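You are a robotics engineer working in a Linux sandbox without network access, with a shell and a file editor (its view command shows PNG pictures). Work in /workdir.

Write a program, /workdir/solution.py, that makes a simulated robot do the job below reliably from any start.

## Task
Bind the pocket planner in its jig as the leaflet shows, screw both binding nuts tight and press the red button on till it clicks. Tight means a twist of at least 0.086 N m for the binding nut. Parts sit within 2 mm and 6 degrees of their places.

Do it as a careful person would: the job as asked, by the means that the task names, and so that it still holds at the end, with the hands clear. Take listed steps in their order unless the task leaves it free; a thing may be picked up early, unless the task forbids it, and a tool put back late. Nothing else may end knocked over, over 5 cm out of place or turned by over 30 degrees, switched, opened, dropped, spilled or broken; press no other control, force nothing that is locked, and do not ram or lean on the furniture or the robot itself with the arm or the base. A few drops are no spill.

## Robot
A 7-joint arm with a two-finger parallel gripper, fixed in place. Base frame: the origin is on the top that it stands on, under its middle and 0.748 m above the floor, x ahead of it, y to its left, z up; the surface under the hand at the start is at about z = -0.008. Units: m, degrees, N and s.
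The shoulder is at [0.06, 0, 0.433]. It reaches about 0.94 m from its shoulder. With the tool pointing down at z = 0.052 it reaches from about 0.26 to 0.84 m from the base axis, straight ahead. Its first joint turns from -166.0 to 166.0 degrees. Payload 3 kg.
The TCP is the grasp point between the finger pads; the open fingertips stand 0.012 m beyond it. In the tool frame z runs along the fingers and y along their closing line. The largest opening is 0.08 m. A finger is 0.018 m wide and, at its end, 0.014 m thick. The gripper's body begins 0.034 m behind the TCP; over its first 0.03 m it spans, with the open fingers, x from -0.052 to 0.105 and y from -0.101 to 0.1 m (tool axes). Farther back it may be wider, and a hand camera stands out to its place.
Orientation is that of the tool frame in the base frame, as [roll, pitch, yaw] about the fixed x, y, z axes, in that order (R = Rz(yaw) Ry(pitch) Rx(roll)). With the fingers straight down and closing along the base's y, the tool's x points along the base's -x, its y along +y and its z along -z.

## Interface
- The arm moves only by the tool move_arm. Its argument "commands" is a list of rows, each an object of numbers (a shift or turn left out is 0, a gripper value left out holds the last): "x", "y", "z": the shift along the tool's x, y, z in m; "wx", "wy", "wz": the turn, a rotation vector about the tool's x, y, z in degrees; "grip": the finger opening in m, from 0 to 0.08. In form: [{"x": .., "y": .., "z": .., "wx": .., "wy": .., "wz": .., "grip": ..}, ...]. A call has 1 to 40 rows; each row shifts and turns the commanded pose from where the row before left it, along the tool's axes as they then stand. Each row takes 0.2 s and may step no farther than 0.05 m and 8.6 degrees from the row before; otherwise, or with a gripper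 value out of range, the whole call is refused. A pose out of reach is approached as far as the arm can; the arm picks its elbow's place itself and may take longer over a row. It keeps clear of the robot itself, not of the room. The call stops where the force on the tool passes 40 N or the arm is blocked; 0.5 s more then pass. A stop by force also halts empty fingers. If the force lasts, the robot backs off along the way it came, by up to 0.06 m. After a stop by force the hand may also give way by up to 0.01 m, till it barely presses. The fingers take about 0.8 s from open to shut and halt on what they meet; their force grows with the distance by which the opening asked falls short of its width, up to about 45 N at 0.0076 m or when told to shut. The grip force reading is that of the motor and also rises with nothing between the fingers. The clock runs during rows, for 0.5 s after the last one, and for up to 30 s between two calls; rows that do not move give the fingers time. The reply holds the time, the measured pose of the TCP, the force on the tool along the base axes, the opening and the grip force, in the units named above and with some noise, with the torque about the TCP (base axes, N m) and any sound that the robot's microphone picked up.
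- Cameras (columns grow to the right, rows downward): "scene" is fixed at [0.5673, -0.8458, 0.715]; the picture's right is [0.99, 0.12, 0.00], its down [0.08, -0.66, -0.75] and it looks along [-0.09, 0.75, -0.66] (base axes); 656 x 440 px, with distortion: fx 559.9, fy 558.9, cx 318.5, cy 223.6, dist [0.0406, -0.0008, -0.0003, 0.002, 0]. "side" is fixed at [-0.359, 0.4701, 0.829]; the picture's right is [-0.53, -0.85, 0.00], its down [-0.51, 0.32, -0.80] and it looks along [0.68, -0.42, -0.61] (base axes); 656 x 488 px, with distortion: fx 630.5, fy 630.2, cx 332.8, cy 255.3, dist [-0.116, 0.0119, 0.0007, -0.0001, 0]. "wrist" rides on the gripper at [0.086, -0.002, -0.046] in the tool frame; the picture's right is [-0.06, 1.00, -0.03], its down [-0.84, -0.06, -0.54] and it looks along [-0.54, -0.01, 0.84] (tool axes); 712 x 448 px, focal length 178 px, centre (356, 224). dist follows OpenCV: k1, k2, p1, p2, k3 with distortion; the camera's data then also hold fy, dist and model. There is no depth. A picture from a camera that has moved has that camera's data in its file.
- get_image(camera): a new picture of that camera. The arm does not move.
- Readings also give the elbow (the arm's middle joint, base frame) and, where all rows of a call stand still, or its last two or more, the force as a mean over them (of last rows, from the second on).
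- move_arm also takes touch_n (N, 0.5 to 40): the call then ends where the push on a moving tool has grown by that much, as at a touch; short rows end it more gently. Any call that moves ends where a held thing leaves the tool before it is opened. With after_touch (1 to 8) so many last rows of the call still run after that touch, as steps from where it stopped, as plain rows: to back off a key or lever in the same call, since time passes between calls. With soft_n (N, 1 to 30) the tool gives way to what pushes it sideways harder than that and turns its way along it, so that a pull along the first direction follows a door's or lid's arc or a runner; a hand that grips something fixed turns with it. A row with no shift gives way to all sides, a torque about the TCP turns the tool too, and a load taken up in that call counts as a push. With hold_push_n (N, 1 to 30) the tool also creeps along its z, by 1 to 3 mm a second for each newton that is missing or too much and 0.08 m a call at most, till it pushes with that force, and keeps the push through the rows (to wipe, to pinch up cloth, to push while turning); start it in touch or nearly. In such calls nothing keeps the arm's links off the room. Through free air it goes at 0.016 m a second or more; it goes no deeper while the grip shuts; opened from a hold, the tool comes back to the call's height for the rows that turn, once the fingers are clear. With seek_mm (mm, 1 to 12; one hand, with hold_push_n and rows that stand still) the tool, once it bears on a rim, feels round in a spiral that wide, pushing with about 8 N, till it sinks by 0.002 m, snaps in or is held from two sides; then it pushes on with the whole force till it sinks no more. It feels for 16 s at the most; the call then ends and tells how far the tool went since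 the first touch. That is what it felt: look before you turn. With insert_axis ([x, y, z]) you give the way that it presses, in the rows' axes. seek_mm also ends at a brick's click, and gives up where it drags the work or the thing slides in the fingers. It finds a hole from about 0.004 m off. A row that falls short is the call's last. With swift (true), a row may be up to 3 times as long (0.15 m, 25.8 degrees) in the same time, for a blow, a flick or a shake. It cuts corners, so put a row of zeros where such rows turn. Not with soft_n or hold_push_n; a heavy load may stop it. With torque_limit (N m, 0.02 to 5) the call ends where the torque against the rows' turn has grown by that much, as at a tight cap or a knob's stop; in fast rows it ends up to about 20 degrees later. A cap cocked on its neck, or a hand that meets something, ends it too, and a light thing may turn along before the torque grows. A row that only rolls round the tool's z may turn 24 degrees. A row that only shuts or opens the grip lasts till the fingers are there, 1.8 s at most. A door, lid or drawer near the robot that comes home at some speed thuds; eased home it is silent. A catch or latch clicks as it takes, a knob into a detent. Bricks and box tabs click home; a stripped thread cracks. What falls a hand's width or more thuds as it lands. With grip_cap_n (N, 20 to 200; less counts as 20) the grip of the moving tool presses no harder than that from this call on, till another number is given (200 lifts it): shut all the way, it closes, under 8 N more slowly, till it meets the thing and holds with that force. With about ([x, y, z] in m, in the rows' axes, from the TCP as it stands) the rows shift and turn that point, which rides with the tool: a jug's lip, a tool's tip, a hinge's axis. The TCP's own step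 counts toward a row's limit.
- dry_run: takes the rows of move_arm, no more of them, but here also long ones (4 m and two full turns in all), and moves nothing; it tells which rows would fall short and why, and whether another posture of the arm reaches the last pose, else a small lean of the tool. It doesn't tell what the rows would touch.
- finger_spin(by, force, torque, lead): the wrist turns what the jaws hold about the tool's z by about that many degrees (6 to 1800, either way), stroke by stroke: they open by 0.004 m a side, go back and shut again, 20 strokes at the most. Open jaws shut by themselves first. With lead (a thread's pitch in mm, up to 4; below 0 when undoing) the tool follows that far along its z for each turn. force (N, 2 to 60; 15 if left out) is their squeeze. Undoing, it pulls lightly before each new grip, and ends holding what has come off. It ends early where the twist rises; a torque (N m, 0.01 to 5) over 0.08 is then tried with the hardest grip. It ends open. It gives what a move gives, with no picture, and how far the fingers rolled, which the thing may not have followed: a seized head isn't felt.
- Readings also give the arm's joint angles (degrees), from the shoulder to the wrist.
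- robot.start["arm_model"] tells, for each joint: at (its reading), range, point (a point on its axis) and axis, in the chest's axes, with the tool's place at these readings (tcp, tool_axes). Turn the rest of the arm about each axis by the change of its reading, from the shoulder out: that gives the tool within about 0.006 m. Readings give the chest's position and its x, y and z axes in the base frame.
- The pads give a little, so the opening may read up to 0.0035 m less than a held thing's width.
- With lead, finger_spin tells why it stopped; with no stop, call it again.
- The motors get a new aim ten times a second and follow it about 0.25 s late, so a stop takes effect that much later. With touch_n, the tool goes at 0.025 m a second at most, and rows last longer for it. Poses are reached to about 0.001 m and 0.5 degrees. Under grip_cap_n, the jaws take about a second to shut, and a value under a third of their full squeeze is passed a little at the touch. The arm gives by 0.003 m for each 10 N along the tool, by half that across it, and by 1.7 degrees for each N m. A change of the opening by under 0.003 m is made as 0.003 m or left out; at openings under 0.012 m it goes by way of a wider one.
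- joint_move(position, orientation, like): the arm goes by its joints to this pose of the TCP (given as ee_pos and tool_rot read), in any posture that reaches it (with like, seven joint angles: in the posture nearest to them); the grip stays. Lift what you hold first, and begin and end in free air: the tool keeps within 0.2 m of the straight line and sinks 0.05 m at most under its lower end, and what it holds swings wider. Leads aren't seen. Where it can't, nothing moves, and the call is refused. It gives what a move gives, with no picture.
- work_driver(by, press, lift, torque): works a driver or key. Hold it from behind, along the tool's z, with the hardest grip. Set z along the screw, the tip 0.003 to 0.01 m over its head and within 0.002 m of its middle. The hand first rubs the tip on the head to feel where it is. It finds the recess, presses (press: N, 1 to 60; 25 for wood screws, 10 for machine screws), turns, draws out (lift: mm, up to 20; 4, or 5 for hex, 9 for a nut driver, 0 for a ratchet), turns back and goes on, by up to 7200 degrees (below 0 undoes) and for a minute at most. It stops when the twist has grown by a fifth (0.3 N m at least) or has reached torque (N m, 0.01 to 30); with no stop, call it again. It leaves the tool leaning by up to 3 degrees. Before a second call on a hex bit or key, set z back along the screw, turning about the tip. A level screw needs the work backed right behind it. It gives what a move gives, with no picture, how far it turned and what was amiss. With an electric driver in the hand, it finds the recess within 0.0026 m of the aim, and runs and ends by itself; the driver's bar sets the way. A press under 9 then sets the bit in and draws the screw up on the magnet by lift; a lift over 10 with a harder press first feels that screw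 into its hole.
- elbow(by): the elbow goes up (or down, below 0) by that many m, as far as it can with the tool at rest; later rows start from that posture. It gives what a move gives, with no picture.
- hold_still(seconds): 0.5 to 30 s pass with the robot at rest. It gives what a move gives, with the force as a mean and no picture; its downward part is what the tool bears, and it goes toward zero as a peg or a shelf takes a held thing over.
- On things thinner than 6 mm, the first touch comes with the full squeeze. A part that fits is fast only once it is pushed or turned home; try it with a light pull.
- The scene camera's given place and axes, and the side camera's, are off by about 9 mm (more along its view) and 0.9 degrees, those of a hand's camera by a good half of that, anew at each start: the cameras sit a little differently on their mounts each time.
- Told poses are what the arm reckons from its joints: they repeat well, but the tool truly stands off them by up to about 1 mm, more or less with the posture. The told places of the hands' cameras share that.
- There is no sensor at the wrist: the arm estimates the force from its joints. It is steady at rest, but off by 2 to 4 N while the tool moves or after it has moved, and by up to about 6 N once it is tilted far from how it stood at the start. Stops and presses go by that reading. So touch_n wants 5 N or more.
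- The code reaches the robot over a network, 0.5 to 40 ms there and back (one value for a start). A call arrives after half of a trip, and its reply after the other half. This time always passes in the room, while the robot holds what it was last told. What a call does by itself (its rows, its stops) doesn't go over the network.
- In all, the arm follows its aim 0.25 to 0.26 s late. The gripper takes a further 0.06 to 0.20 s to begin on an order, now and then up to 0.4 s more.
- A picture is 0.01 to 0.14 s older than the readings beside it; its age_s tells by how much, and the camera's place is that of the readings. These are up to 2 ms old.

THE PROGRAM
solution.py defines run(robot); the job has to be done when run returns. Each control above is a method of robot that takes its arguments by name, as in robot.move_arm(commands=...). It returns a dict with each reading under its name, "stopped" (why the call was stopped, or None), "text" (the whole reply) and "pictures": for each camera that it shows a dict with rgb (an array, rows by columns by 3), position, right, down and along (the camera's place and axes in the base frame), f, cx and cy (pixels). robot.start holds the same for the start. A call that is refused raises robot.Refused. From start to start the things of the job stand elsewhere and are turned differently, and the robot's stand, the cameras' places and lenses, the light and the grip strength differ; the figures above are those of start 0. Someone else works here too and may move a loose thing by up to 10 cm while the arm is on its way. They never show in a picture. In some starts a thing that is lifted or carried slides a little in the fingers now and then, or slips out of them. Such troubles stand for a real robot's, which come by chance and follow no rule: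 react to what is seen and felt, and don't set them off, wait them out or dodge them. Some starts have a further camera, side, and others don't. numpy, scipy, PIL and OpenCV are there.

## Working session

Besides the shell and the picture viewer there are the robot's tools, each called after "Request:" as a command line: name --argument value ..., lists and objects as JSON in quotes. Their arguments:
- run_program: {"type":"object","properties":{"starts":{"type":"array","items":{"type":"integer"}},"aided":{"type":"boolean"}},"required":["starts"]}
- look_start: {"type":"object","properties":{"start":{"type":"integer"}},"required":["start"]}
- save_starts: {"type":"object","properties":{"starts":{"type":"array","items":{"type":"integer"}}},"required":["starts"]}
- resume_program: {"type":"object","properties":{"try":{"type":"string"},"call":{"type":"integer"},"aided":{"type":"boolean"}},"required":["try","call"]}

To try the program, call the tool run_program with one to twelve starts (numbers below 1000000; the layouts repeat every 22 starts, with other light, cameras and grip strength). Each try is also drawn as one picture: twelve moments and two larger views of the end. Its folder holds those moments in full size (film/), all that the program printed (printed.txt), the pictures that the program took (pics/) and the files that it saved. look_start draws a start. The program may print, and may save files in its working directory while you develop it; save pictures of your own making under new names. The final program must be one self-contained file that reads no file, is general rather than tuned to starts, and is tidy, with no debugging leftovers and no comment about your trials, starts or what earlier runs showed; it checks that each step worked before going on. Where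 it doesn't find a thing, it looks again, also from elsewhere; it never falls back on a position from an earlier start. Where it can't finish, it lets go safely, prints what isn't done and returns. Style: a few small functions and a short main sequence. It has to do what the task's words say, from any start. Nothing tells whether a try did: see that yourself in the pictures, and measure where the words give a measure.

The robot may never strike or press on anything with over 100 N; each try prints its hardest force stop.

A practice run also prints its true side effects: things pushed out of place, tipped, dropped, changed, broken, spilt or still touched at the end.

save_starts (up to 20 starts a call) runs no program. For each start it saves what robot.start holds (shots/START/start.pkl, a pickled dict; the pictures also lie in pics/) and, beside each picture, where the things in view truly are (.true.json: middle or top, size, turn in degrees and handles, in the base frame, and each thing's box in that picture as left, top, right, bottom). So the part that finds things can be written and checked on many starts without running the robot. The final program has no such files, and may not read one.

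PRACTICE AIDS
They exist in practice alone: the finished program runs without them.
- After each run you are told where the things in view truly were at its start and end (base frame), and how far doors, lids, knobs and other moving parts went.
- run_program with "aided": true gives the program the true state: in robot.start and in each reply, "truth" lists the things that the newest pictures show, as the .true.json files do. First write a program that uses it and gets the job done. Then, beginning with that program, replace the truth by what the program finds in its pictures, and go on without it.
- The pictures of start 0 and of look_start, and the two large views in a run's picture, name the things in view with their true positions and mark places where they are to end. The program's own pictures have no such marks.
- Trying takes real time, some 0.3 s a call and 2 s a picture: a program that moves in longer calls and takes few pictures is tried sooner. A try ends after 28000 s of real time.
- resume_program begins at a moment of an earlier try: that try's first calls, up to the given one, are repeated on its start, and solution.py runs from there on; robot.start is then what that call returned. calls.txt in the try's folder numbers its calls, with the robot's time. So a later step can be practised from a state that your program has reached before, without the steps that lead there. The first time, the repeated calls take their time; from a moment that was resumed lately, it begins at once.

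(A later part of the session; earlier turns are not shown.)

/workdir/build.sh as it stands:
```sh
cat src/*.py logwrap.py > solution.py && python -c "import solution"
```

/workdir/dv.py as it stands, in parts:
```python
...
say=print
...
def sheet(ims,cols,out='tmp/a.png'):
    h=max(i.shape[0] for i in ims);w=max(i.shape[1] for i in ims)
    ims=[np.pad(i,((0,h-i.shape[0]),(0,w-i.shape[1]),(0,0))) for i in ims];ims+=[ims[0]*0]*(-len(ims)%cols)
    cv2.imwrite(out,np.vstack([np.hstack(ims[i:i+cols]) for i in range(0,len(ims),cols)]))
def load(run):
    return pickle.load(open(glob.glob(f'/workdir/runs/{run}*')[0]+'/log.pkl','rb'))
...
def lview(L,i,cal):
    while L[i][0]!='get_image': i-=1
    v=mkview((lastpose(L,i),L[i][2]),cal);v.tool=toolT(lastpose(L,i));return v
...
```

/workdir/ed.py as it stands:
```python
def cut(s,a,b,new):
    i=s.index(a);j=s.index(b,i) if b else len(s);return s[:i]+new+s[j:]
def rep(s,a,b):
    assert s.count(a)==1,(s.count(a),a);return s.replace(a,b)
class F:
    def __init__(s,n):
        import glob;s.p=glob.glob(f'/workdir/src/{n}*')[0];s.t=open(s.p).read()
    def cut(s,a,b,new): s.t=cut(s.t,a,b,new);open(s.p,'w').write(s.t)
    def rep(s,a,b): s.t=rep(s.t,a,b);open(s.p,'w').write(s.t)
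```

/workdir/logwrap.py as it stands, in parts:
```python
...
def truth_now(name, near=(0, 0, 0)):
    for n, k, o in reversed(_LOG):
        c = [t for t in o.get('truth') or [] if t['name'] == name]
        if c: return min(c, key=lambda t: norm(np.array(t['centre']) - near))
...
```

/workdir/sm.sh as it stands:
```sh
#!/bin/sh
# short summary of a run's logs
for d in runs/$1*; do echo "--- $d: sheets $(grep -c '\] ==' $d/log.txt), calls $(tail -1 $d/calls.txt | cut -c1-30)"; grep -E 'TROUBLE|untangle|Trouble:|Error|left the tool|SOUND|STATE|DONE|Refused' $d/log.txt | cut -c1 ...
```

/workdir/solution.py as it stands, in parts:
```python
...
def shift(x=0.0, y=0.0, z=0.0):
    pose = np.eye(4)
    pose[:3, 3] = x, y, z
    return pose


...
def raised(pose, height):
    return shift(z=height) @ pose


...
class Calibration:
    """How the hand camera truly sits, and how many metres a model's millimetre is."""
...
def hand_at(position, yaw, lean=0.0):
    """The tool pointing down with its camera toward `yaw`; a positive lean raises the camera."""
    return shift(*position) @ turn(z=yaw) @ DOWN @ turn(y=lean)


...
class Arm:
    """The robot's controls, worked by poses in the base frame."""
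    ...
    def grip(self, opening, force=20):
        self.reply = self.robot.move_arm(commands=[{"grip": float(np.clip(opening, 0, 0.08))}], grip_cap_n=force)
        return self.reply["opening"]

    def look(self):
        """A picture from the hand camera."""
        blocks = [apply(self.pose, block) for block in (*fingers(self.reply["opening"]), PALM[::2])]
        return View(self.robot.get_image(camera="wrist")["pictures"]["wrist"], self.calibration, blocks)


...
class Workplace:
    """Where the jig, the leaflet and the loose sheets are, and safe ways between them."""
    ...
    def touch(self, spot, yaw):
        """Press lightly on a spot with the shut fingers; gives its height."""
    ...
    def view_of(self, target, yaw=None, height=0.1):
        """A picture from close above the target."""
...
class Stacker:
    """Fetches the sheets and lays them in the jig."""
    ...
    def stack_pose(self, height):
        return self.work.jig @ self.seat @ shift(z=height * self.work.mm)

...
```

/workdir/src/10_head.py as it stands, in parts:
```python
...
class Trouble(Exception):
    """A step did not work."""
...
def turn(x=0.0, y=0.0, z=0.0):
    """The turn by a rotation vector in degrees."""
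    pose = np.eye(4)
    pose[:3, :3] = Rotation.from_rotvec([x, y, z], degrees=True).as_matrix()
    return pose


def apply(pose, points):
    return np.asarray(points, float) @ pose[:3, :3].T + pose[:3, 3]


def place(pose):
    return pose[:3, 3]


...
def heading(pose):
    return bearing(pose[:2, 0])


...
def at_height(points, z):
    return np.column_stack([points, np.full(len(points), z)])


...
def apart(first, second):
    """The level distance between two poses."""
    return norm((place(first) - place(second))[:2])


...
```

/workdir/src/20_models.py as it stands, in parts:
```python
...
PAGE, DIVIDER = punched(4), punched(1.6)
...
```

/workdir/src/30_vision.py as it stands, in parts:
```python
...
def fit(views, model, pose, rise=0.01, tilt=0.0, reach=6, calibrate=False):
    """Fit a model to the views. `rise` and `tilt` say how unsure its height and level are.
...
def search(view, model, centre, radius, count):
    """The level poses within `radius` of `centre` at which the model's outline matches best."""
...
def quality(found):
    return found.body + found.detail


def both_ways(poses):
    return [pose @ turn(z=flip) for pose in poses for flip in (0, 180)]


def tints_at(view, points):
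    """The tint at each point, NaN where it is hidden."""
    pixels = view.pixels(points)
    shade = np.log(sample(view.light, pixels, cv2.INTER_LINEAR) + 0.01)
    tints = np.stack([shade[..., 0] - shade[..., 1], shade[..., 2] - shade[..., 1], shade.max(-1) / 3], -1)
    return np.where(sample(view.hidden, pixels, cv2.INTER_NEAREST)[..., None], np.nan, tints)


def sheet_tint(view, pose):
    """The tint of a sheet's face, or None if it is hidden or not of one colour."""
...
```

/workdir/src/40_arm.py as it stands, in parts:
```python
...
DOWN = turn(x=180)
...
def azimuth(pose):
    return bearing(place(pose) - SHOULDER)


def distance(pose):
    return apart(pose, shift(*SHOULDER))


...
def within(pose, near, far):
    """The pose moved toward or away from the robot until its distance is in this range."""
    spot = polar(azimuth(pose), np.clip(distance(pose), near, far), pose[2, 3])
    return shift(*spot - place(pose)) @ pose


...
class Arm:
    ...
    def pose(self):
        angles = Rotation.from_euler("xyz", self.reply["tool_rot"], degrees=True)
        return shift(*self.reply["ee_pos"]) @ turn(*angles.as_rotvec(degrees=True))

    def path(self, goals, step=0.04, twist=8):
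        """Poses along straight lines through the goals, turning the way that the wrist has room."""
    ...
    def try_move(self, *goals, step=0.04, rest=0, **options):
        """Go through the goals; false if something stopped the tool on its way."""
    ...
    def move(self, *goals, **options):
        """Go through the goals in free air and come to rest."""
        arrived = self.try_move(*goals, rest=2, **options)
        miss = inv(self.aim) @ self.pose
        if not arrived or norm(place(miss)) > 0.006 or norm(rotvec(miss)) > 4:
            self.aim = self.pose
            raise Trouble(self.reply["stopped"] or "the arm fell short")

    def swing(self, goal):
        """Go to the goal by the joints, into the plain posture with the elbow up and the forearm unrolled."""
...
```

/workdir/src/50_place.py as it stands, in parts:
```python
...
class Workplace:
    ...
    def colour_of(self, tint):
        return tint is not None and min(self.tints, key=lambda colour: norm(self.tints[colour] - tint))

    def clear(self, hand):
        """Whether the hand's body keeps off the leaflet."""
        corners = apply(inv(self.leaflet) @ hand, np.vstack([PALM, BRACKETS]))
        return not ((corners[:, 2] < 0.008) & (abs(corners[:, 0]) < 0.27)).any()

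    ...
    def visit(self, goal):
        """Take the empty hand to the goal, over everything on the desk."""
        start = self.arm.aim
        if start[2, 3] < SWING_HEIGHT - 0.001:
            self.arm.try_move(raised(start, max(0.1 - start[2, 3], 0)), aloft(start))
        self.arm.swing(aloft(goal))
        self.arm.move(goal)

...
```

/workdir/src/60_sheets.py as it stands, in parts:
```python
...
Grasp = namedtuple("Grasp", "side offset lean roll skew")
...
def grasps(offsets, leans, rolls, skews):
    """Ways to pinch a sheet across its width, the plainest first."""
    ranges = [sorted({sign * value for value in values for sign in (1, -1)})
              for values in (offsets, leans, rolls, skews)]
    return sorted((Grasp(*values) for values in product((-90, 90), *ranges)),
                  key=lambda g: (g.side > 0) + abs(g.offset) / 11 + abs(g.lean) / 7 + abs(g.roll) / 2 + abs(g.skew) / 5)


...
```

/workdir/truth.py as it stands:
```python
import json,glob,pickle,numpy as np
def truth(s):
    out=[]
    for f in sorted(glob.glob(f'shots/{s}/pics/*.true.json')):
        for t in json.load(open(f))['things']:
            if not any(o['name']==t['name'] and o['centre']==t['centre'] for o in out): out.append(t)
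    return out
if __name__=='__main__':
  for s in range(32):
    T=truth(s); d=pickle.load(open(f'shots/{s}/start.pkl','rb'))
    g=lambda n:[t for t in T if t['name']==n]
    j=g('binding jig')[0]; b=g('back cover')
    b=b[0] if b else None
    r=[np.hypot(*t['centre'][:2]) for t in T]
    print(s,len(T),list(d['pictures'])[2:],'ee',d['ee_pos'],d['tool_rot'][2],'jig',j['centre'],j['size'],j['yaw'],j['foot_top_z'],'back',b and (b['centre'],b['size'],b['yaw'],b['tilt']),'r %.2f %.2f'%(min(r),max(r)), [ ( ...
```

Request:
run_program --starts '[14]' --aided true

```text
start 14: the program ran to its end; ended at 3 s after 336 calls; force stops 0; side effects: none; picture: runs/013_start14/film.png
truly, at the start (base frame, m): binding jig middle [0.397, 0.371, 0.009], turned 13.0 degrees; back cover middle [0.257, 0.272, 0.03], turned 59.0 degrees; page block middle [0.052, 0.385, 0.012], turned -180.0 degrees; pink divider middle [0.552, 0.272, 0.011], turned 15.0 degrees; page block middle [0.143, 0.394, 0.012], turned -9.0 degrees; purple divider middle [0.532, 0.419, 0.011], turned 12.0 degrees; page block middle [0.742, 0.301, 0.012], turned -168.0 degrees; green divider middle [0.644, 0.285, 0.011], turned -176.0 degrees; page block middle [0.069, 0.245, 0.012], turned -170.0 degrees; yellow divider middle [0.712, 0.444, 0.011], turned 161.0 degrees; page block middle [0.163, 0.254, 0.012], turned -148.0 degrees; orange divider middle [0.622, 0.427, 0.011], turned -176.0 degrees; front cover middle [0.234, 0.41, 0.013], turned 14.0 degrees; binding nut middle [0.364, 0.222, 0.007], turned -82.0 degrees; binding nut middle [0.455, 0.224, 0.007], turned 18.0 degrees; cover button middle [0.399, 0.218, 0.006], turned -89.0 degrees
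truly, at the end (base frame, m): binding jig middle [0.397, 0.371, 0.009], turned 13.0 degrees; back cover middle [0.257, 0.272, 0.03], turned 59.0 degrees; page block middle [0.052, 0.385, 0.012], turned -180.0 degrees; pink divider middle [0.552, 0.272, 0.011], turned 15.0 degrees; page block middle [0.143, 0.394, 0.012], turned -9.0 degrees; purple divider middle [0.532, 0.419, 0.011], turned 12.0 degrees; page block middle [0.742, 0.301, 0.012], turned -168.0 degrees; green divider middle [0.644, 0.285, 0.011], turned -176.0 degrees; page block middle [0.069, 0.245, 0.012], turned -170.0 degrees; yellow divider middle [0.712, 0.444, 0.011], turned 161.0 degrees; page block middle [0.163, 0.254, 0.012], turned -148.0 degrees; orange divider middle [0.622, 0.427, 0.011], turned -176.0 degrees; front cover middle [0.234, 0.41, 0.013], turned 14.0 degrees; binding nut middle [0.364, 0.222, 0.007], turned -82.0 degrees; binding nut middle [0.455, 0.224, 0.007], turned 18.0 degrees; cover button middle [0.399, 0.218, 0.006], turned -89.0 degrees
```

```bash
cd /workdir && cut -c1-200 runs/013*/log.txt | head -30
```

```text
[43] front 0 ['0.209J', '0.213J', '0.239R', '0.258R', '0.242R', '0.246R', '0.258R']
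[85] front 15 ['0.190J', '0.198J', '0.227J', '0.235R', '0.227R', '0.220R', '0.235R']
[127] front 30 ['0.171J', '0.182J', '0.209J', '0.209R', '0.205R', '0.194R', '0.216R']
[169] front 45 ['0.156J', '0.167J', '0.182J', '0.190R', '0.179R', '0.167R', '0.186R']
[211] side 0 ['0.269R', '0.280R', '0.310R', '0.318R', '0.310R', '0.318R', '0.325R']
[253] side 15 ['0.254R', '0.265R', '0.295R', '0.302R', '0.295R', '0.291R', '0.299R']
[295] side 30 ['0.239R', '0.250R', '0.276R', '0.280R', '0.276R', '0.250R', '0.213R']
[337] side 45 ['0.224R', '0.231R', '0.246R', '0.250R', '0.246R', '0.231R', '0.201R']
[337]  short by . m and . degrees; no clear posture reaches the last pose from here; it does with the tool turned by [., ., -.] degrees about the base axes)
[337] row : the arm would meet the robot's body; short by . m and . degrees; no clear posture reaches the last pose from here)
[337] ; short by . m and . degrees; no clear posture reaches the last pose from here; it does with the tool turned by [., ., .] degrees about the base axes)
[337] short by . m and . degrees; no clear posture reaches the last pose from here; it does with the tool turned by [-., ., -.] degrees about the base axes)
[337] every row is in reach
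[337]  short by . m and . degrees; no clear posture reaches the last pose from here; it does with the tool turned by [-., ., .] degrees about the base axes)
[337] short by . m and . degrees; no clear posture reaches the last pose from here; it does with the tool turned by [-., -., .] degrees about the base axes)
[337] row : the arm would meet the robot's body; short by . m and . degrees; another posture of the arm reaches the last pose)
```

```bash
cd /workdir && sed -n '/^\[43[3-9]\]/,/^\[503\]/p' runs/012_start14/log.txt | cut -c1-200; python3 - <<'E'
from dv import *
from truth import truth
for s in list(range(22))+[22,23,28]:
    t=truth(s)
    t=t if isinstance(t,list) else list(t.values())
    rows=[]
    for x in t:
        c=np.array(x['centre']);d=np.array([c[0]-.155,abs(c[1])-.215]);r=norm(np.maximum(d,0))
        if r<0.105: rows.append('%s(%.3f %.3f) d%.0f y%.0f'%(x['name'][:5],c[0],c[1],r*1e3,x.get('turn',x.get('yaw',0))))
    print(s,*rows,sep='; ')
print(t[0])
E
```

```text
[433]     jig [ 0.01 -0.22  0.    0.04] 1 0.5
[433]     check [-0.37  0.39  0.72 -0.62 -0.66  0.06] 0.9672 0.8333 yellow posts [-0.54  0.16  0.07] 0.6071 0.8167
[433] == page block
[437]     recognise [(20, 70, 10), (110, 70, 10), (110, 70, 20), (110, 75, 0), (115, 70, 10)]
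[450]     recognise [(105, 70, 20), (110, 70, 10), (110, 75, 10), (115, 70, 10)]
[454]     recognise [(0, 75, 10), (0, 80, 0), (0, 80, 10), (0, 80, 20), (25, 70, 10), (25, 70, 20), (30, 70, 20), (50, 75, 20), (50, 80, 20), (50, 85, 10), (55, 75, 10), (55, 80, 10), (55, 80, 20), (1
[458]     recognise [(5, 75, 20), (5, 80, 0), (5, 80, 10), (5, 80, 20), (10, 70, 10), (10, 70, 30), (10, 70, 40), (20, 70, 10), (45, 70, 30)]
[462]     recognise [(0, 70, 10), (0, 75, 10), (0, 75, 20), (0, 80, 20), (0, 80, 30), (0, 85, 30), (65, 70, 20), (125, 70, 20), (125, 70, 30)]
[466]     recognise [(50, 70, 0), (50, 70, 10), (115, 70, 20), (125, 75, 0), (125, 75, 10), (125, 75, 20), (125, 80, 0), (130, 80, 10), (135, 85, 10), (135, 90, 30), (140, 70, 30), (140, 80, 20)]
[470]     recognise [(75, 70, 0), (80, 70, 0), (80, 70, 10), (80, 70, 20), (80, 75, 10), (85, 70, 10), (85, 70, 20), (85, 75, 10), (90, 70, 10), (90, 70, 20), (90, 75, 0), (90, 75, 20), (125, 80, 10),
[483]     recognise [(110, 70, 0), (110, 70, 10), (110, 75, 10), (115, 70, 20)]
[487]     recognise [(0, 70, 10), (5, 70, 10), (5, 75, 10), (5, 80, 0), (5, 80, 10), (45, 70, 10), (45, 70, 20)]
[491]     recognise [(0, 75, 20), (0, 75, 30), (5, 70, 30)]
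[495]     recognise [(0, 70, 30), (0, 75, 30), (0, 80, 10), (0, 80, 20), (0, 80, 30), (85, 70, 10), (85, 75, 10), (85, 75, 20), (90, 75, 10), (90, 75, 20), (90, 75, 30), (95, 75, 10), (95, 75, 20), (9
[499]     recognise [(45, 70, 0), (90, 70, 10), (90, 70, 20), (100, 70, 0), (100, 70, 10), (100, 70, 30), (100, 70, 40), (125, 75, 10), (125, 80, 10), (130, 80, 0), (130, 80, 10), (130, 85, 20), (135,
[503]     recognise [(0, 70, 0), (0, 70, 10), (0, 70, 20), (0, 75, 20), (0, 75, 30), (5, 70, 0), (5, 70, 10), (5, 75, 10), (25, 70, 20), (25, 70, 30), (25, 75, 20), (50, 80, 20), (55, 70, 10), (55, 75
0; page (0.214 0.089) d59 y-51
1; page (0.227 0.094) d72 y120
2; page (0.193 -0.192) d38 y81; purpl(0.237 -0.035) d82 y-105; green(0.219 -0.109) d64 y80
3; back (0.250 0.186) d95 y161; page (0.057 0.258) d43 y-171; page (0.155 0.251) d36 y172
4; page (0.140 0.271) d56 y6; page (0.226 0.274) d92 y-175
5; back (0.244 -0.270) d105 y95; page (0.228 -0.101) d73 y99; front(0.238 -0.189) d83 y106
6; page (0.213 0.018) d58 y-100; purpl(0.192 0.191) d37 y-91; green(0.203 0.108) d48 y82; bindi(0.127 0.293) d78 y173
7; page (0.225 0.055) d70 y140
8; back (0.243 -0.081) d88 y-136; page (0.244 0.018) d89 y-88; front(0.255 0.092) d100 y-82; bindi(0.152 -0.205) d0 y84; bindi(0.154 -0.282) d67 y90; cover(0.177 -0.253) d44 y112
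9; back (0.201 0.297) d94 y-147; page (0.025 0.283) d68 y-157; front(0.116 0.289) d74 y19
10; page (0.131 0.250) d35 y-178; page (0.221 0.236) d69 y171
11; green(0.173 -0.160) d18 y46; page (0.112 -0.218) d3 y29; yello(0.243 -0.108) d88 y41
12; page (0.170 0.285) d72 y31; page (0.190 0.142) d35 y15
13; page (0.172 0.173) d17 y-10; front(0.175 0.307) d94 y-178
14; page (0.069 0.245) d30 y-170; page (0.163 0.254) d40 y-148
15; page (0.236 0.123) d81 y126
16; back (0.212 0.276) d83 y10; page (0.031 0.260) d45 y-10; page (0.125 0.267) d52 y10
17; front(0.226 0.107) d71 y123
18; page (0.176 0.189) d21 y-9
19; back (0.238 0.275) d102 y178; page (0.071 0.262) d47 y-8; page (0.160 0.266) d51 y174
20; purpl(0.249 0.037) d94 y-69; green(0.219 0.114) d64 y-73; bindi(0.164 0.230) d17 y-134; cover(0.172 0.268) d56 y12
21
22; page (0.214 0.089) d59 y-51
23; page (0.227 0.094) d72 y121
28; page (0.213 0.018) d58 y-100; purpl(0.192 0.191) d37 y-91; green(0.203 0.108) d48 y82; bindi(0.127 0.293) d78 y173
{'name': 'binding jig', 'centre': [0.263, 0.355, 0.009], 'size': [0.116, 0.155, 0.032], 'yaw': -89.0, 'tilt': 0, 'foot_top_z': [-0.007, 0.025], 'box': [303, 213, 398, 280]}
```

```bash
cd /workdir && python3 - <<'E'
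from dv import *
N=load('012_start14')
ims=[lview(N,436,Calibration()).rgb[...,::-1]]
for s in 11,8,6:
    ims.append(pickle.load(open(f'shots/{s}/start.pkl','rb'))['pictures']['scene']['rgb'][...,::-1])
sheet(ims,2)
E
cat > e3.py <<'E'
def run(robot):
    arm = Arm(robot)
    for az in -90, -45, 0, 45, 90:
        n = np.array([np.cos(np.radians(az)), np.sin(np.radians(az)), 0]); t = np.cross([0, 0, 1], n)
        row = []
        for off in {0: (-.25, -.2, -.15, -.1, 0, .1, .15, .2, .25, .3), 90: (0, -.06, -.12, -.18), -90: (0, .06, .12, .18), 45: (0, .04), -45: (0, -.04)}[az]:
            lo, hi, how = 0.13, 0.37, '?'
            for _ in range(6):
                d = (lo + hi) / 2
                hand = shift(*np.r_[0, 0, 0.025] + d * n + off * t) @ hand_at((0, 0, 0), az)
                far = shift(*(0.42 - d) * n) @ hand
                text = robot.dry_run(commands=arm.rows([raised(far, 0.15), far, hand], 0.1, 30))['text']
                if 'no clear posture' in text or 'no posture' in text: lo = d
                else: hi, how = d, 'R' if 'short' not in text else 'J'
            row.append('%.2f: %.3f%s' % (off, hi, how))
        say(az, row)
E
cat src/[0-8]*.py e3.py logwrap.py > solution.py
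```

```text
(no output)
```

View /workdir/tmp/a.png

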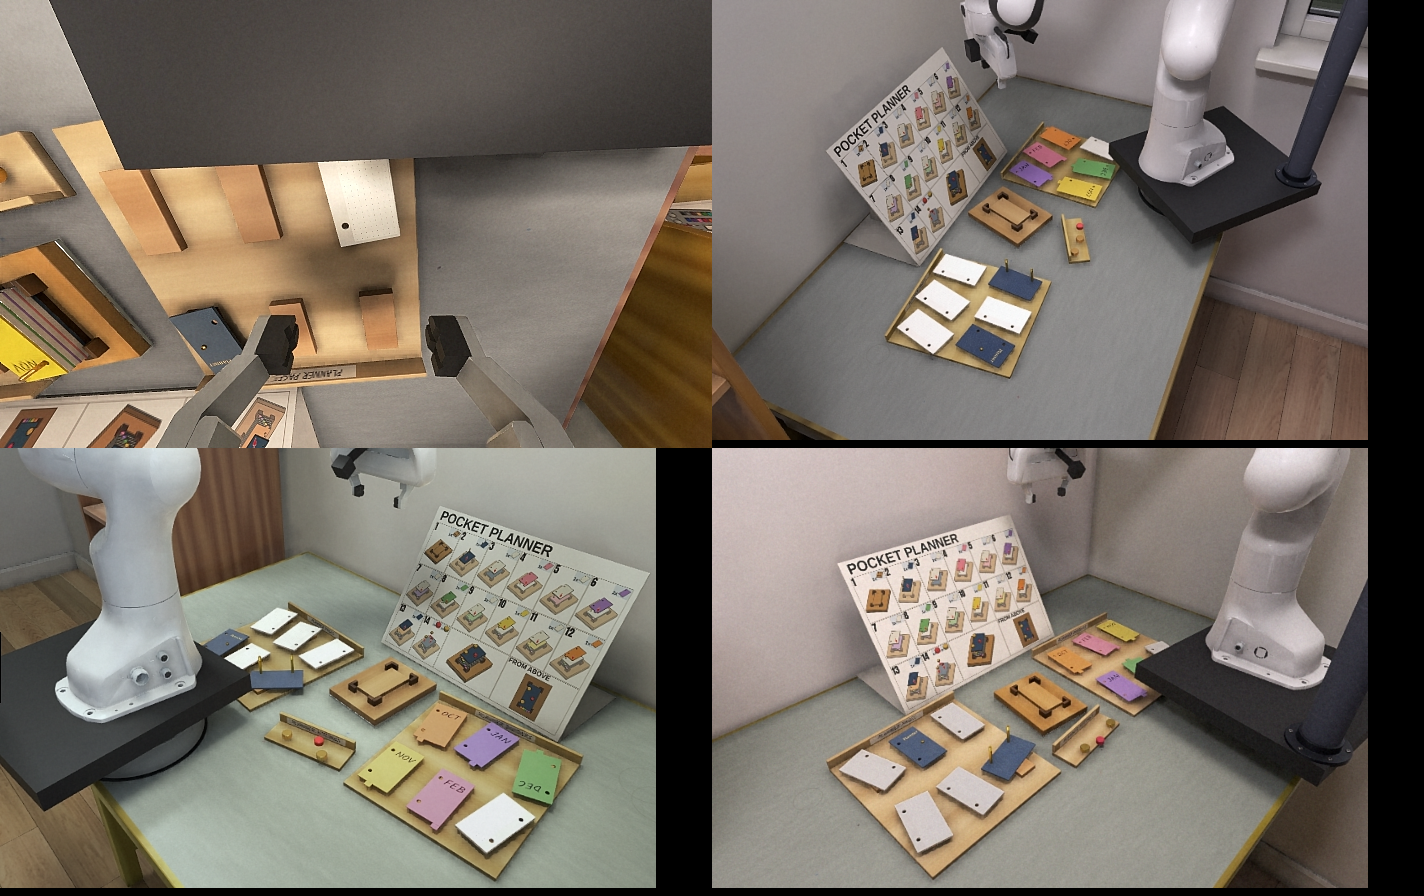

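Request:
run_program --starts '[11]' --aided true

```text
start 11: the program ran to its end; ended at 1 s after 132 calls; force stops 0; side effects: none; picture: runs/014_start11/film.png
truly, at the start (base frame, m): binding jig middle [0.432, -0.097, 0.011], turned -157.0 degrees; back cover middle [0.505, 0.1, 0.03], turned 37.0 degrees; page block middle [0.713, 0.132, 0.011], turned -154.0 degrees; pink divider middle [0.259, -0.264, 0.01], turned -160.0 degrees; page block middle [0.658, 0.073, 0.011], turned -152.0 degrees; purple divider middle [0.321, -0.211, 0.01], turned -155.0 degrees; page block middle [0.598, 0.012, 0.011], turned -139.0 degrees; green divider middle [0.173, -0.16, 0.01], turned 46.0 degrees; page block middle [0.112, -0.218, 0.011], turned 29.0 degrees; yellow divider middle [0.243, -0.108, 0.01], turned 41.0 degrees; page block middle [0.561, 0.165, 0.011], turned -140.0 degrees; orange divider middle [0.19, -0.316, 0.01], turned 26.0 degrees; front cover middle [0.62, 0.216, 0.012], turned 33.0 degrees; binding nut middle [0.351, 0.078, 0.008], turned 2.0 degrees; binding nut middle [0.321, 0.048, 0.008], turned 88.0 degrees; cover button middle [0.301, 0.01, 0.007], turned -25.0 degrees
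truly, at the end (base frame, m): binding jig middle [0.432, -0.097, 0.011], turned -157.0 degrees; back cover middle [0.505, 0.1, 0.03], turned 37.0 degrees; page block middle [0.713, 0.132, 0.011], turned -154.0 degrees; pink divider middle [0.259, -0.264, 0.01], turned -160.0 degrees; page block middle [0.658, 0.073, 0.011], turned -152.0 degrees; purple divider middle [0.321, -0.211, 0.01], turned -155.0 degrees; page block middle [0.598, 0.012, 0.011], turned -139.0 degrees; green divider middle [0.173, -0.16, 0.01], turned 46.0 degrees; page block middle [0.112, -0.218, 0.011], turned 29.0 degrees; yellow divider middle [0.243, -0.108, 0.01], turned 41.0 degrees; page block middle [0.561, 0.165, 0.011], turned -140.0 degrees; orange divider middle [0.19, -0.316, 0.01], turned 26.0 degrees; front cover middle [0.62, 0.216, 0.012], turned 33.0 degrees; binding nut middle [0.351, 0.078, 0.008], turned 2.0 degrees; binding nut middle [0.321, 0.048, 0.008], turned 88.0 degrees; cover button middle [0.301, 0.01, 0.007], turned -25.0 degrees
```

```bash
cd /workdir && cut -c1-200 runs/014*/log.txt | head -30
```

```text
[25] -90 ['0.00: 0.186R', '0.06: 0.182R', '0.12: 0.182R', '0.18: 0.149R']
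[37] -45 ['0.00: 0.250R', '-0.04: 0.216R']
[97] 0 ['-0.25: 0.134R', '-0.20: 0.171J', '-0.15: 0.171J', '-0.10: 0.201R', '0.00: 0.205R', '0.10: 0.201R', '0.15: 0.201R', '0.20: 0.201R', '0.25: 0.164R', '0.30: 0.164R']
[109] 45 ['0.00: 0.276R', '0.04: 0.310J']
[133] 90 ['0.00: 0.269J', '-0.06: 0.269J', '-0.12: 0.269J', '-0.18: 0.242J']
```

```bash
cd /workdir && python3 - <<'E'
from ed import F
f=F('30')
f.rep('''< 0.8 + rows[:, 15]
''','''< 0.65 + rows[:, 15] + 0.0002 * norm(rows[:, :3], axis=1)
''')
f.cut('def sheet_tint','def stereo_points','''def sheet_tint(view, pose):
    """The tint of a sheet's face, and how patchy the face is."""
    face = at_height(list(product(range(-12, 21, 4), range(-42, 43, 6))), 2) * view.calibration.mm
    tints = tints_at(view, apply(pose, face))
    tints = tints[np.isfinite(tints[:, 0])]
    if len(tints) < len(face) / 2:
        return np.zeros(3), np.inf
    tint = np.median(tints, 0)
    return tint, np.percentile(norm((tints - tint)[:, :2], axis=1), 70)


def see_sheets(views, centre, radius):
    """Fits and tints of the sheets in some distant views, each sheet once."""
    seen, kept = [], []
    for view in views:
        for guess in search(view, PAGE, centre, radius, 24):
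            found = max((fit([view], DIVIDER, pose, tilt=4, reach=3) for pose in both_ways([guess])), key=quality)
            seen.append((found, *sheet_tint(view, found.pose)))
    for found, tint, patchy in sorted(seen, key=lambda entry: -quality(entry[0]) - entry[0].body):
        if found.body > 0.7 and patchy < 0.25 and all(apart(found.pose, f.pose) > 0.03 for f, _ in kept):
            kept.append((found, tint))
    return kept


''')
f=F('40')
f.cut('''    def swing(self''','''        try:''','''    def swing(self, goal):
        """Go to the goal by the joints, with the elbow up and the hand turned as far as the wrist allows."""
        wrist = (azimuth(goal) - heading(goal) + 405) % 360 - 225
        posture = [azimuth(goal), 20, 0, 130, 0, 40, np.clip(wrist, -195, 105)]
        goal = spun(goal, wrist - posture[6])
        angles = Rotation.from_matrix(goal[:3, :3]).as_euler("xyz", degrees=True)
''')
f.rep('''shift(*place(goal) + [*lead[:2], 0]) @ turn(z=lead[2]) @ shift(*-place(goal)) @ goal''','shift(*lead[:2]) @ spun(goal, lead[2])')
f.cut('''            path += [shift(*place(start) + t * way)''','''        return path''','''            path += [shift(*t * way) @ spun(start, t * spin) @ turn(*t * rest) for t in np.arange(1, count + 1) / count]
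''')
f=F('10')
f.rep('''    return shift(z=height) @ pose
''','''    return shift(z=height) @ pose


def spun(pose, angle):
    """The pose turned about the upright through itself."""
    return shift(*place(pose)) @ turn(z=angle) @ shift(*-place(pose)) @ pose
''')
f=F('50')
f.rep('within(pose, 0.27, 1)','within(pose, 0.33, 1)')
f.rep('''            self.arm.try_move(raised(start, max(0.1 - start[2, 3], 0)), aloft(start))
        self.arm.swing(aloft(goal))
        self.arm.move(goal)''','''            self.arm.try_move(backed(start), aloft(start))
        self.arm.swing(aloft(goal))
        self.arm.move(backed(goal), goal)''')
f.rep('''def aloft(pose):''','''def backed(hand, height=0.1):
    """The hand drawn back along its fingers up to a height."""
    return hand @ shift(z=max(height - hand[2, 3], 0) / hand[2, 2])


def aloft(pose):''')
f.cut('''        for height in self.desk + np.array''','''    def carry''','''        ends = [backed(raised(pose, 0.012), self.desk + 0.08) for pose in (start, goal)]
        for height in self.desk + np.array([0.095, 0.13, 0.17, 0.22]):
            way = [raised(pose, max(height - pose[2, 3], 0)) for pose in ends]
            way[1:1] = [within(pose, 0.36, 0.72) for pose in way]
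            if all(self.clear(pose) for pose in self.arm.path(way, start=way[0])):
                break
        return [raised(start, 0.012), ends[0], *way, ends[1], raised(goal, 0.012), goal]

''')
f.cut('''    def colour_of''','''    def clear''','''    def colour_of(self, tint):
        return min(self.tints, key=lambda colour: norm(self.tints[colour] - tint))

''')
f.rep('''            hand = hand_at(place(target), azimuth(target) + 180 if yaw is None else yaw) @ shift(-0.045)
''','''            hand = hand_at(place(target), yaw) @ shift(-0.045)
''')
f.rep('''        """A picture from close above the target."""
''','''        """A picture from close above the target; from its far side where the robot's stand may hide it."""
        yaw = azimuth(target) + 180 * (distance(target) > 0.33) if yaw is None else yaw
''')
f=F('40')
f.rep('''    def path(self, goals, step=0.04, twist=8):''','''    def path(self, goals, step=0.04, twist=8, start=None):''')
f.rep('''        return path
''','''        return path if start is None else path[len(self.path([start], step, twist)) - 1:]
''')
f=F('60')
f.cut('def grasps(','DITHER =','''def grasps(stances, rolls, skews):
    """Ways to pinch a sheet across its width, the plainest first. A stance is an offset and a lean toward one end."""
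    found = {Grasp(side, end * offset, -end * lean * side // 90, a * roll, b * skew)
             for side, (offset, lean), roll, skew in product((-90, 90), stances, rolls, skews)
             for end, a, b in product((1, -1), repeat=3)}
    return sorted(found, key=lambda g: (g.side / 180 + abs(np.array(g[1:])) @ [0.09, 0.14, 0.5, 0.2], g))


NEAT_STANCES = [(0, 0), (12, 0), (23, 0), (23, 10), (23, 20)]
NEAT_GRASPS = grasps(NEAT_STANCES, (0, 4, 8, 12), (0,))
ROUGH_GRASPS = grasps(NEAT_STANCES + [(34, 10), (34, 22), (39, 34)], (0, 5, 10, 15), (0, 14, 26))
''')
f.rep('colour_of(sheet_tint(view, found.pose)) == sheet.colour]','colour_of(sheet_tint(view, found.pose)[0]) == sheet.colour]')
f.t=f.t.replace('work.colour_of(sheet_tint(view, found.pose)), ',"np.sort([norm(t - sheet_tint(view, found.pose)[0]) for t in work.tints.values()])[:2], ")
f.rep('colour = work.colour_of(sheet_tint(view, found.pose))','colour = work.colour_of(sheet_tint(view, found.pose)[0])')
f.rep('''abs(pose[2, 3] - self.work.desk - 16 * self.work.mm) < 0.003''','''abs(pose[2, 3] - self.work.desk - 0.017) < 0.004''')
f.rep('way = [aloft(self.arm.aim), aloft(hand), raised(hand, 0.04), hand]','way = [aloft(self.arm.aim), aloft(hand), backed(hand), hand]')
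f.rep('self.work.visit(raised(hand, 0.04))','self.work.visit(hand @ shift(z=-0.04))')
f.rep('''        if found.body < 0.6:
            raise Trouble(f"the {sheet.name} is not seen''','''        if found.body < 0.5:
            raise Trouble(f"the {sheet.name} is not seen''')
E
python3 - <<'E'
from dv import *
print(len(NEAT_GRASPS),len(ROUGH_GRASPS))
for g in NEAT_GRASPS:
    if g.lean and not g.roll:
        h=shift(0,g.offset*.001)@turn(z=g.side)@DOWN@turn(y=g.lean); print(g,place(h@shift(z=-.1)))
E
```

```text
126 1050
Grasp(side=-90, offset=-23, lean=-10, roll=0, skew=0) [ 0.    -0.04   0.098]
Grasp(side=-90, offset=23, lean=10, roll=0, skew=0) [0.    0.04  0.098]
Grasp(side=90, offset=-23, lean=10, roll=0, skew=0) [-0.    -0.04   0.098]
Grasp(side=90, offset=23, lean=-10, roll=0, skew=0) [-0.     0.04   0.098]
Grasp(side=-90, offset=-23, lean=-20, roll=0, skew=0) [ 0.    -0.057  0.094]
Grasp(side=-90, offset=23, lean=20, roll=0, skew=0) [0.    0.057 0.094]
Grasp(side=90, offset=-23, lean=20, roll=0, skew=0) [-0.    -0.057  0.094]
Grasp(side=90, offset=23, lean=-20, roll=0, skew=0) [-0.     0.057  0.094]
```

```bash
cd /workdir && python3 - <<'E'
from ed import F
f=F('40')
f.rep('''twist=8, start=None):''','''twist=8):''')
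f.rep('''        return path if start is None else path[len(self.path([start], step, twist)) - 1:]
''','''        return path
''')
f=F('50')
f.cut('def backed(','def aloft','''def backed(hand, rise):
    """The hand drawn up, and outward too if it is by the robot's stand."""
    return raised(within(hand, min(distance(hand) + 0.7 * rise, 0.35), 1), rise)


''')
f.rep('self.arm.try_move(backed(start), aloft(start))','self.arm.try_move(backed(start, max(0.1 - start[2, 3], 0)), aloft(start))')
f.rep('self.arm.move(backed(goal), goal)','self.arm.move(backed(goal, max(0.1 - goal[2, 3], 0)), goal)')
f.cut('''        ends = [backed(''','''    def carry''','''        ends = [raised(pose, 0.012 * (pose[2, 3] < self.desk + 0.08)) for pose in (start, goal)]
        for height in self.desk + np.array([0.095, 0.13, 0.17, 0.22]):
            way = [backed(pose, max(height - pose[2, 3], 0)) for pose in ends]
            way[1:1] = [within(pose, 0.37, 0.72) for pose in way]
            if all(self.clear(pose) for pose in self.arm.path(way) if pose[2, 3] > height - 0.001):
                break
        return [ends[0], *way, ends[1], goal]

''')
f=F('60')
f.rep('aloft(hand), backed(hand), hand]','aloft(hand), backed(hand, 0.08), hand]')
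f.rep('self.work.visit(hand @ shift(z=-0.04))','self.work.visit(backed(hand, 0.04))')
E
sh build.sh
```

```text
(no output)
```

Request:
run_program --starts '[19,9,14]' --aided true

```text
start 19: the program ran to its end; ended at 792 s after 550 calls; force stops 0; side effects: none; picture: runs/015_start19/film.png
truly, at the start (base frame, m): binding jig middle [0.387, 0.378, 0.014], turned -7.0 degrees; back cover middle [0.238, 0.275, 0.034], turned 178.0 degrees; page block middle [0.725, 0.261, 0.015], turned 32.0 degrees; pink divider middle [0.545, 0.251, 0.014], turned 10.0 degrees; page block middle [0.153, 0.407, 0.015], turned 5.0 degrees; purple divider middle [0.639, 0.397, 0.014], turned 149.0 degrees; page block middle [0.245, 0.409, 0.015], turned -168.0 degrees; green divider middle [0.548, 0.399, 0.014], turned 169.0 degrees; page block middle [0.071, 0.262, 0.015], turned -8.0 degrees; yellow divider middle [0.63, 0.256, 0.014], turned 15.0 degrees; page block middle [0.16, 0.266, 0.015], turned 174.0 degrees; orange divider middle [0.721, 0.395, 0.014], turned 156.0 degrees; front cover middle [0.066, 0.4, 0.017], turned -7.0 degrees; binding nut middle [0.367, 0.237, 0.011], turned -16.0 degrees; binding nut middle [0.455, 0.2, 0.006], turned -3.0 degrees; cover button middle [0.401, 0.248, 0.01], turned -2.0 degrees
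truly, at the end (base frame, m): binding jig middle [0.387, 0.378, 0.014], turned -7.0 degrees; back cover middle [0.387, 0.379, 0.046], turned -7.0 degrees; page block middle [0.387, 0.379, 0.051], turned -7.0 degrees; pink divider middle [0.386, 0.374, 0.033], turned -7.0 degrees; page block middle [0.387, 0.379, 0.035], turned -7.0 degrees; purple divider middle [0.386, 0.375, 0.038], turned -7.0 degrees; page block middle [0.387, 0.379, 0.03], turned -7.0 degrees; green divider middle [0.386, 0.375, 0.043], turned -7.0 degrees; page block middle [0.387, 0.379, 0.046], turned -7.0 degrees; yellow divider middle [0.386, 0.375, 0.049], turned -6.0 degrees; page block middle [0.387, 0.378, 0.041], turned -7.0 degrees; orange divider middle [0.387, 0.375, 0.054], turned -7.0 degrees; front cover middle [0.388, 0.379, 0.058], turned -7.0 degrees; binding nut middle [0.367, 0.237, 0.011], turned -16.0 degrees; binding nut middle [0.455, 0.2, 0.006], turned -3.0 degrees; cover button middle [0.401, 0.248, 0.01], turned -2.0 degrees

start 9: the program ran to its end; ended at 629 s after 440 calls; force stops 0; side effects: none; picture: runs/015_start9/film.png
truly, at the start (base frame, m): binding jig middle [0.362, 0.383, 0.012], turned 16.0 degrees; back cover middle [0.201, 0.297, 0.032], turned -147.0 degrees; page block middle [0.019, 0.421, 0.015], turned 15.0 degrees; pink divider middle [0.661, 0.475, 0.013], turned -154.0 degrees; page block middle [0.106, 0.425, 0.015], turned 5.0 degrees; purple divider middle [0.517, 0.302, 0.013], turned -164.0 degrees; page block middle [0.187, 0.434, 0.015], turned -167.0 degrees; green divider middle [0.49, 0.44, 0.013], turned -171.0 degrees; page block middle [0.025, 0.283, 0.015], turned -157.0 degrees; yellow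 divider middle [0.573, 0.453, 0.013], turned -160.0 degrees; page block middle [0.688, 0.34, 0.015], turned 162.0 degrees; orange divider middle [0.609, 0.312, 0.013], turned 160.0 degrees; front cover middle [0.116, 0.289, 0.016], turned 19.0 degrees; binding nut middle [0.33, 0.243, 0.01], turned -111.0 degrees; binding nut middle [0.408, 0.241, 0.01], turned -118.0 degrees; cover button middle [0.361, 0.233, 0.009], turned 73.0 degrees
truly, at the end (base frame, m): binding jig middle [0.362, 0.383, 0.012], turned 16.0 degrees; back cover middle [0.362, 0.384, 0.042], turned 16.0 degrees; page block middle [0.361, 0.384, 0.042], turned 16.0 degrees; pink divider middle [0.362, 0.38, 0.03], turned 16.0 degrees; page block middle [0.361, 0.383, 0.032], turned 16.0 degrees; purple divider middle [0.363, 0.38, 0.035], turned 16.0 degrees; page block middle [0.362, 0.384, 0.027], turned 16.0 degrees; green divider middle [0.362, 0.38, 0.04], turned 16.0 degrees; page block middle [0.362, 0.384, 0.047], turned 16.0 degrees; yellow divider middle [0.362, 0.381, 0.045], turned 16.0 degrees; page block middle [0.361, 0.384, 0.037], turned 16.0 degrees; orange divider middle [0.362, 0.38, 0.05], turned 15.0 degrees; front cover middle [0.362, 0.384, 0.054], turned 16.0 degrees; binding nut middle [0.33, 0.243, 0.01], turned -111.0 degrees; binding nut middle [0.408, 0.241, 0.01], turned -118.0 degrees; cover button middle [0.361, 0.233, 0.009], turned 73.0 degrees

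start 14: the program ran to its end; ended at 194 s after 147 calls; force stops 0; side effects: pl block4 is still touched; picture: runs/015_start14/film.png
truly, at the start (base frame, m): binding jig middle [0.397, 0.371, 0.009], turned 13.0 degrees; back cover middle [0.257, 0.272, 0.03], turned 59.0 degrees; page block middle [0.052, 0.385, 0.012], turned -180.0 degrees; pink divider middle [0.552, 0.272, 0.011], turned 15.0 degrees; page block middle [0.143, 0.394, 0.012], turned -9.0 degrees; purple divider middle [0.532, 0.419, 0.011], turned 12.0 degrees; page block middle [0.742, 0.301, 0.012], turned -168.0 degrees; green divider middle [0.644, 0.285, 0.011], turned -176.0 degrees; page block middle [0.069, 0.245, 0.012], turned -170.0 degrees; yellow divider middle [0.712, 0.444, 0.011], turned 161.0 degrees; page block middle [0.163, 0.254, 0.012], turned -148.0 degrees; orange divider middle [0.622, 0.427, 0.011], turned -176.0 degrees; front cover middle [0.234, 0.41, 0.013], turned 14.0 degrees; binding nut middle [0.364, 0.222, 0.007], turned -82.0 degrees; binding nut middle [0.455, 0.224, 0.007], turned 18.0 degrees; cover button middle [0.399, 0.218, 0.006], turned -89.0 degrees
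truly, at the end (base frame, m): binding jig middle [0.397, 0.371, 0.009], turned 13.0 degrees; back cover middle [0.397, 0.371, 0.039], turned 13.0 degrees; page block middle [0.052, 0.384, 0.012], turned 180.0 degrees; pink divider middle [0.552, 0.272, 0.011], turned 15.0 degrees; page block middle [0.327, 0.362, 0.008], turned 33.0 degrees; purple divider middle [0.532, 0.419, 0.011], turned 12.0 degrees; page block middle [0.742, 0.301, 0.012], turned -168.0 degrees; green divider middle [0.644, 0.285, 0.011], turned -176.0 degrees; page block middle [0.067, 0.244, 0.012], turned -170.0 degrees; yellow divider middle [0.712, 0.444, 0.011], turned 161.0 degrees; page block middle [0.417, 0.371, 0.058], turned 49.0 degrees; orange divider middle [0.622, 0.427, 0.011], turned -176.0 degrees; front cover middle [0.233, 0.409, 0.013], turned 14.0 degrees; binding nut middle [0.364, 0.222, 0.007], turned -82.0 degrees; binding nut middle [0.455, 0.224, 0.007], turned 18.0 degrees; cover button middle [0.399, 0.218, 0.006], turned -89.0 degrees
006, in run
    try: _run(_Spy(robot))
         ~~~~^^^^^^^^^^^^^
  File "solution.py", line 978, in run
    stacker.add(sheet)
    ~~~~~~~~~~~^^^^^^^
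  File "solution.py", line 967, in add
    raise Trouble(f"the {sheet.name} is not in the jig")
<run_path>.Trouble: the page block is not in the jig
```

```bash
cd /workdir && ./sm.sh 015
```

```text
--- runs/015_start14: sheets 3, calls 146 194.3 s get_image
[78]    STOP move_arm stopped in row 11: the held thing left the tool; the commanded pose is now the measured one [-1.7, 0.1, 1.1]
[78] TROUBLE stopped in row 11: the held thing left the tool; the commanded pose is now the measured one
[121] Refused swing it found no way there; nothing moved [71.2, 7.3, -20.6, 161.5, -91.3, -6.0, -105.3]
[147] TROUBLE the page block is not seen in the fingers
<run_path>.Trouble: the page block is not in the jig
--- runs/015_start19: sheets 15, calls 550 792.1 s move_arm
[543] TROUBLE the front cover is not to be seen
[551] STATE [[[0.992722664725856, 0.12042304986836135, 0.0, 0.3864241644572239], [-0.12042304986836139, 0.9927226647258564, 0.0, 0
--- runs/015_start9: sheets 13, calls 440 629.0 s get_image
[441] STATE [[[0.9635970259822965, -0.2673588815021419, 0.0, 0.36250654089759243], [0.2673588815021414, 0.9635970259822954, 0.0, 0
```

```bash
cd /workdir && sed -n '/== front/,$p' runs/015_start19/log.txt | grep -E 'check|tamp|==|lower|down|plan' | cut -c1-150; grep -E 'check|tamp' runs/015_start9/log.txt | tail -3 | cut -c1-150
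cat > mkres.py <<'E'
"""python3 mkres.py RUN exp.py : build solution.py that restores the STATE of RUN"""
import sys,glob
st=[l for l in open(f'runs/{sys.argv[1]}/log.txt') if 'STATE' in l][0].split('STATE ')[1]
src=''.join(open(f).read() for f in sorted(glob.glob('src/[0-8]*.py')))
src+=f'''
def restore(robot):
    work = Workplace(Arm(robot)); stacker = Stacker(work)
    st = {st}
    work.jig, work.leaflet, stacker.seat, work.arm.calibration.mount = map(np.array, st[:4])
    work.seat = stacker.seat
    work.arm.calibration.mm, work.stack = st[4:6]
    return work, stacker
'''
open('solution.py','w').write(src+open(sys.argv[2]).read()+open('logwrap.py').read())
E
cat > e4.py <<'E'
def run(robot):
    work, st = restore(robot); arm = work.arm; mm = work.mm
    yaw = heading(work.jig) - 90
    arm.grip(0.08)
    work.view_of(work.jig @ shift(0, -0.15, -0.02), yaw, 0.14)
    nut = shift(0.33, 0.243, 0.01)
    work.view_of(nut, yaw, 0.06)
    arm.grip(0.035)
    work.visit(hand_at(place(nut) + [0, 0, 0.035], yaw)); arm.look()
    work.visit(hand_at(place(work.jig) + [0, 0, 0.1], yaw))
    top = work.touch(place(st.stack_pose(work.stack) @ shift(-0.012)), yaw)
    say('top', (top - work.jig[2, 3]) / mm, work.stack)
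    arm.grip(0.035)
    for y in 30, -30:
        arm.move(hand_at(apply(st.stack_pose(65), np.array([-19, y, 0]) * mm), yaw)); arm.look()
    arm.move(hand_at(apply(st.stack_pose(65), np.array([-19, 0, 0]) * mm), yaw - 90)); arm.look()
    say(truth_now('binding nut'), truth_now('cover button'), truth_now('front cover'))
E
python3 mkres.py 015_start9 e4.py
```

```text
[432] == front cover
[438]   plan Grasp(side=-90, offset=0, lean=0, roll=0, skew=0) r 0.3999 tilt [-0.4  -0.55] z 17.37
[453]     lower left 1.527 depth 8.661
[454]     down [ 0.22  0.23  2.17 -0.12 -0.08 -0.16]
[460]     check [ 0.43  0.74  1.61 -0.46  3.34  0.01] 0.9262 0.2778 [0.01 1.01] posts [-0.09  0.56  0.01] 0.3 0.8448
[464]     tamp 2.367
[464] == front cover
[479]   plan Grasp(side=-90, offset=0, lean=0, roll=0, skew=0) r 0.5013 tilt [-4.33 -0.33] z 60.92
[493]     lower left 1.483 depth 9.015
[494]     down [ 0.04 -0.93  2.46  0.31 -0.11 -0.03]
[500]     check [ 0.18  0.88  1.84 -0.77  3.63 -0.13] 0.9508 0.4167 [0.01 1.01] posts [-0.15  0.74  0.07] 0.35 0.8036
[504]     tamp 2.167
[504] == front cover
[547]     check [ 0.36  0.58  1.68 -0.55  3.55  0.03] 0.9672 0.3611 [0.07 0.97] posts [0.01 0.69 0.02] 0.3 0.8596
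[551]     tamp -0.7334
[400]     check [-0.87  0.76  1.44  0.23  3.88 -0.03] 0.9836 0.5 [0.15 0.84] posts [-0.84  0.66  0.16] 0.4 0.9667
[404]     tamp 2.075
[441]     check [-0.03  0.23 -0.41  0.37  0.32 -0.16] 0.9836 0.3472 [0.14 0.85] posts [-1.01  0.57  0.12] 0.55 0.9
```

Request:
resume_program --try "015_start9" --call 439 --aided true

```text
start 9: the program ran to its end; ended at 667 s after 28 calls; force stops 0; side effects: the hand isn't clear of pl front; picture: runs/016_start9/film.png
truly, at the start (base frame, m): binding jig middle [0.362, 0.383, 0.012], turned 16.0 degrees; back cover middle [0.201, 0.297, 0.032], turned -147.0 degrees; page block middle [0.019, 0.421, 0.015], turned 15.0 degrees; pink divider middle [0.661, 0.475, 0.013], turned -154.0 degrees; page block middle [0.106, 0.425, 0.015], turned 5.0 degrees; purple divider middle [0.517, 0.302, 0.013], turned -164.0 degrees; page block middle [0.187, 0.434, 0.015], turned -167.0 degrees; green divider middle [0.49, 0.44, 0.013], turned -171.0 degrees; page block middle [0.025, 0.283, 0.015], turned -157.0 degrees; yellow divider middle [0.573, 0.453, 0.013], turned -160.0 degrees; page block middle [0.688, 0.34, 0.015], turned 162.0 degrees; orange divider middle [0.609, 0.312, 0.013], turned 160.0 degrees; front cover middle [0.116, 0.289, 0.016], turned 19.0 degrees; binding nut middle [0.33, 0.243, 0.01], turned -111.0 degrees; binding nut middle [0.408, 0.241, 0.01], turned -118.0 degrees; cover button middle [0.361, 0.233, 0.009], turned 73.0 degrees
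truly, at the end (base frame, m): binding jig middle [0.362, 0.383, 0.012], turned 16.0 degrees; back cover middle [0.362, 0.384, 0.042], turned 16.0 degrees; page block middle [0.361, 0.384, 0.042], turned 16.0 degrees; pink divider middle [0.362, 0.38, 0.03], turned 16.0 degrees; page block middle [0.361, 0.383, 0.032], turned 16.0 degrees; purple divider middle [0.363, 0.38, 0.035], turned 16.0 degrees; page block middle [0.362, 0.384, 0.027], turned 16.0 degrees; green divider middle [0.362, 0.38, 0.04], turned 16.0 degrees; page block middle [0.362, 0.384, 0.047], turned 16.0 degrees; yellow divider middle [0.362, 0.381, 0.045], turned 16.0 degrees; page block middle [0.361, 0.384, 0.037], turned 16.0 degrees; orange divider middle [0.362, 0.38, 0.05], turned 15.0 degrees; front cover middle [0.362, 0.384, 0.054], turned 16.0 degrees; binding nut middle [0.33, 0.243, 0.01], turned -111.0 degrees; binding nut middle [0.408, 0.241, 0.01], turned -118.0 degrees; cover button middle [0.361, 0.233, 0.009], turned 73.0 degrees
```

```bash
cd /workdir && cut -c1-900 runs/016*/log.txt; cat > pics.py <<'E'
from dv import *
L=load(sys.argv[1]);idx=[int(a) for a in sys.argv[2:]] or [i for i in range(len(L)) if L[i][0]=='get_image'][:6]
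print(idx);sheet([lview(L,i,Calibration()).rgb[...,::-1] for i in idx],2)
E
python3 pics.py 016
```

```text
[21]    STOP move_arm stopped in row 27: the force on the tool changed by as much as was asked; the commanded pose now lies on the row's line, as far along as the tool got [-0.1, -1.4, 1.7]
[22] top 32.9 34
[29] {'name': 'binding nut', 'centre': [0.33, 0.243, 0.01], 'size': [0.017, 0.017, 0.01], 'yaw': -111.0, 'tilt': 0, 'foot_top_z': [0.005, 0.015]} {'name': 'cover button', 'centre': [0.361, 0.233, 0.009], 'size': [0.015, 0.015, 0.009], 'yaw': 73.0, 'tilt': 0, 'foot_top_z': [0.005, 0.013]} {'name': 'front cover', 'centre': [0.362, 0.384, 0.054], 'size': [0.052, 0.093, 0.006], 'yaw': 16.0, 'tilt': 0, 'foot_top_z': [0.051, 0.057]}
[5, 9, 14, 24, 26, 28]
```

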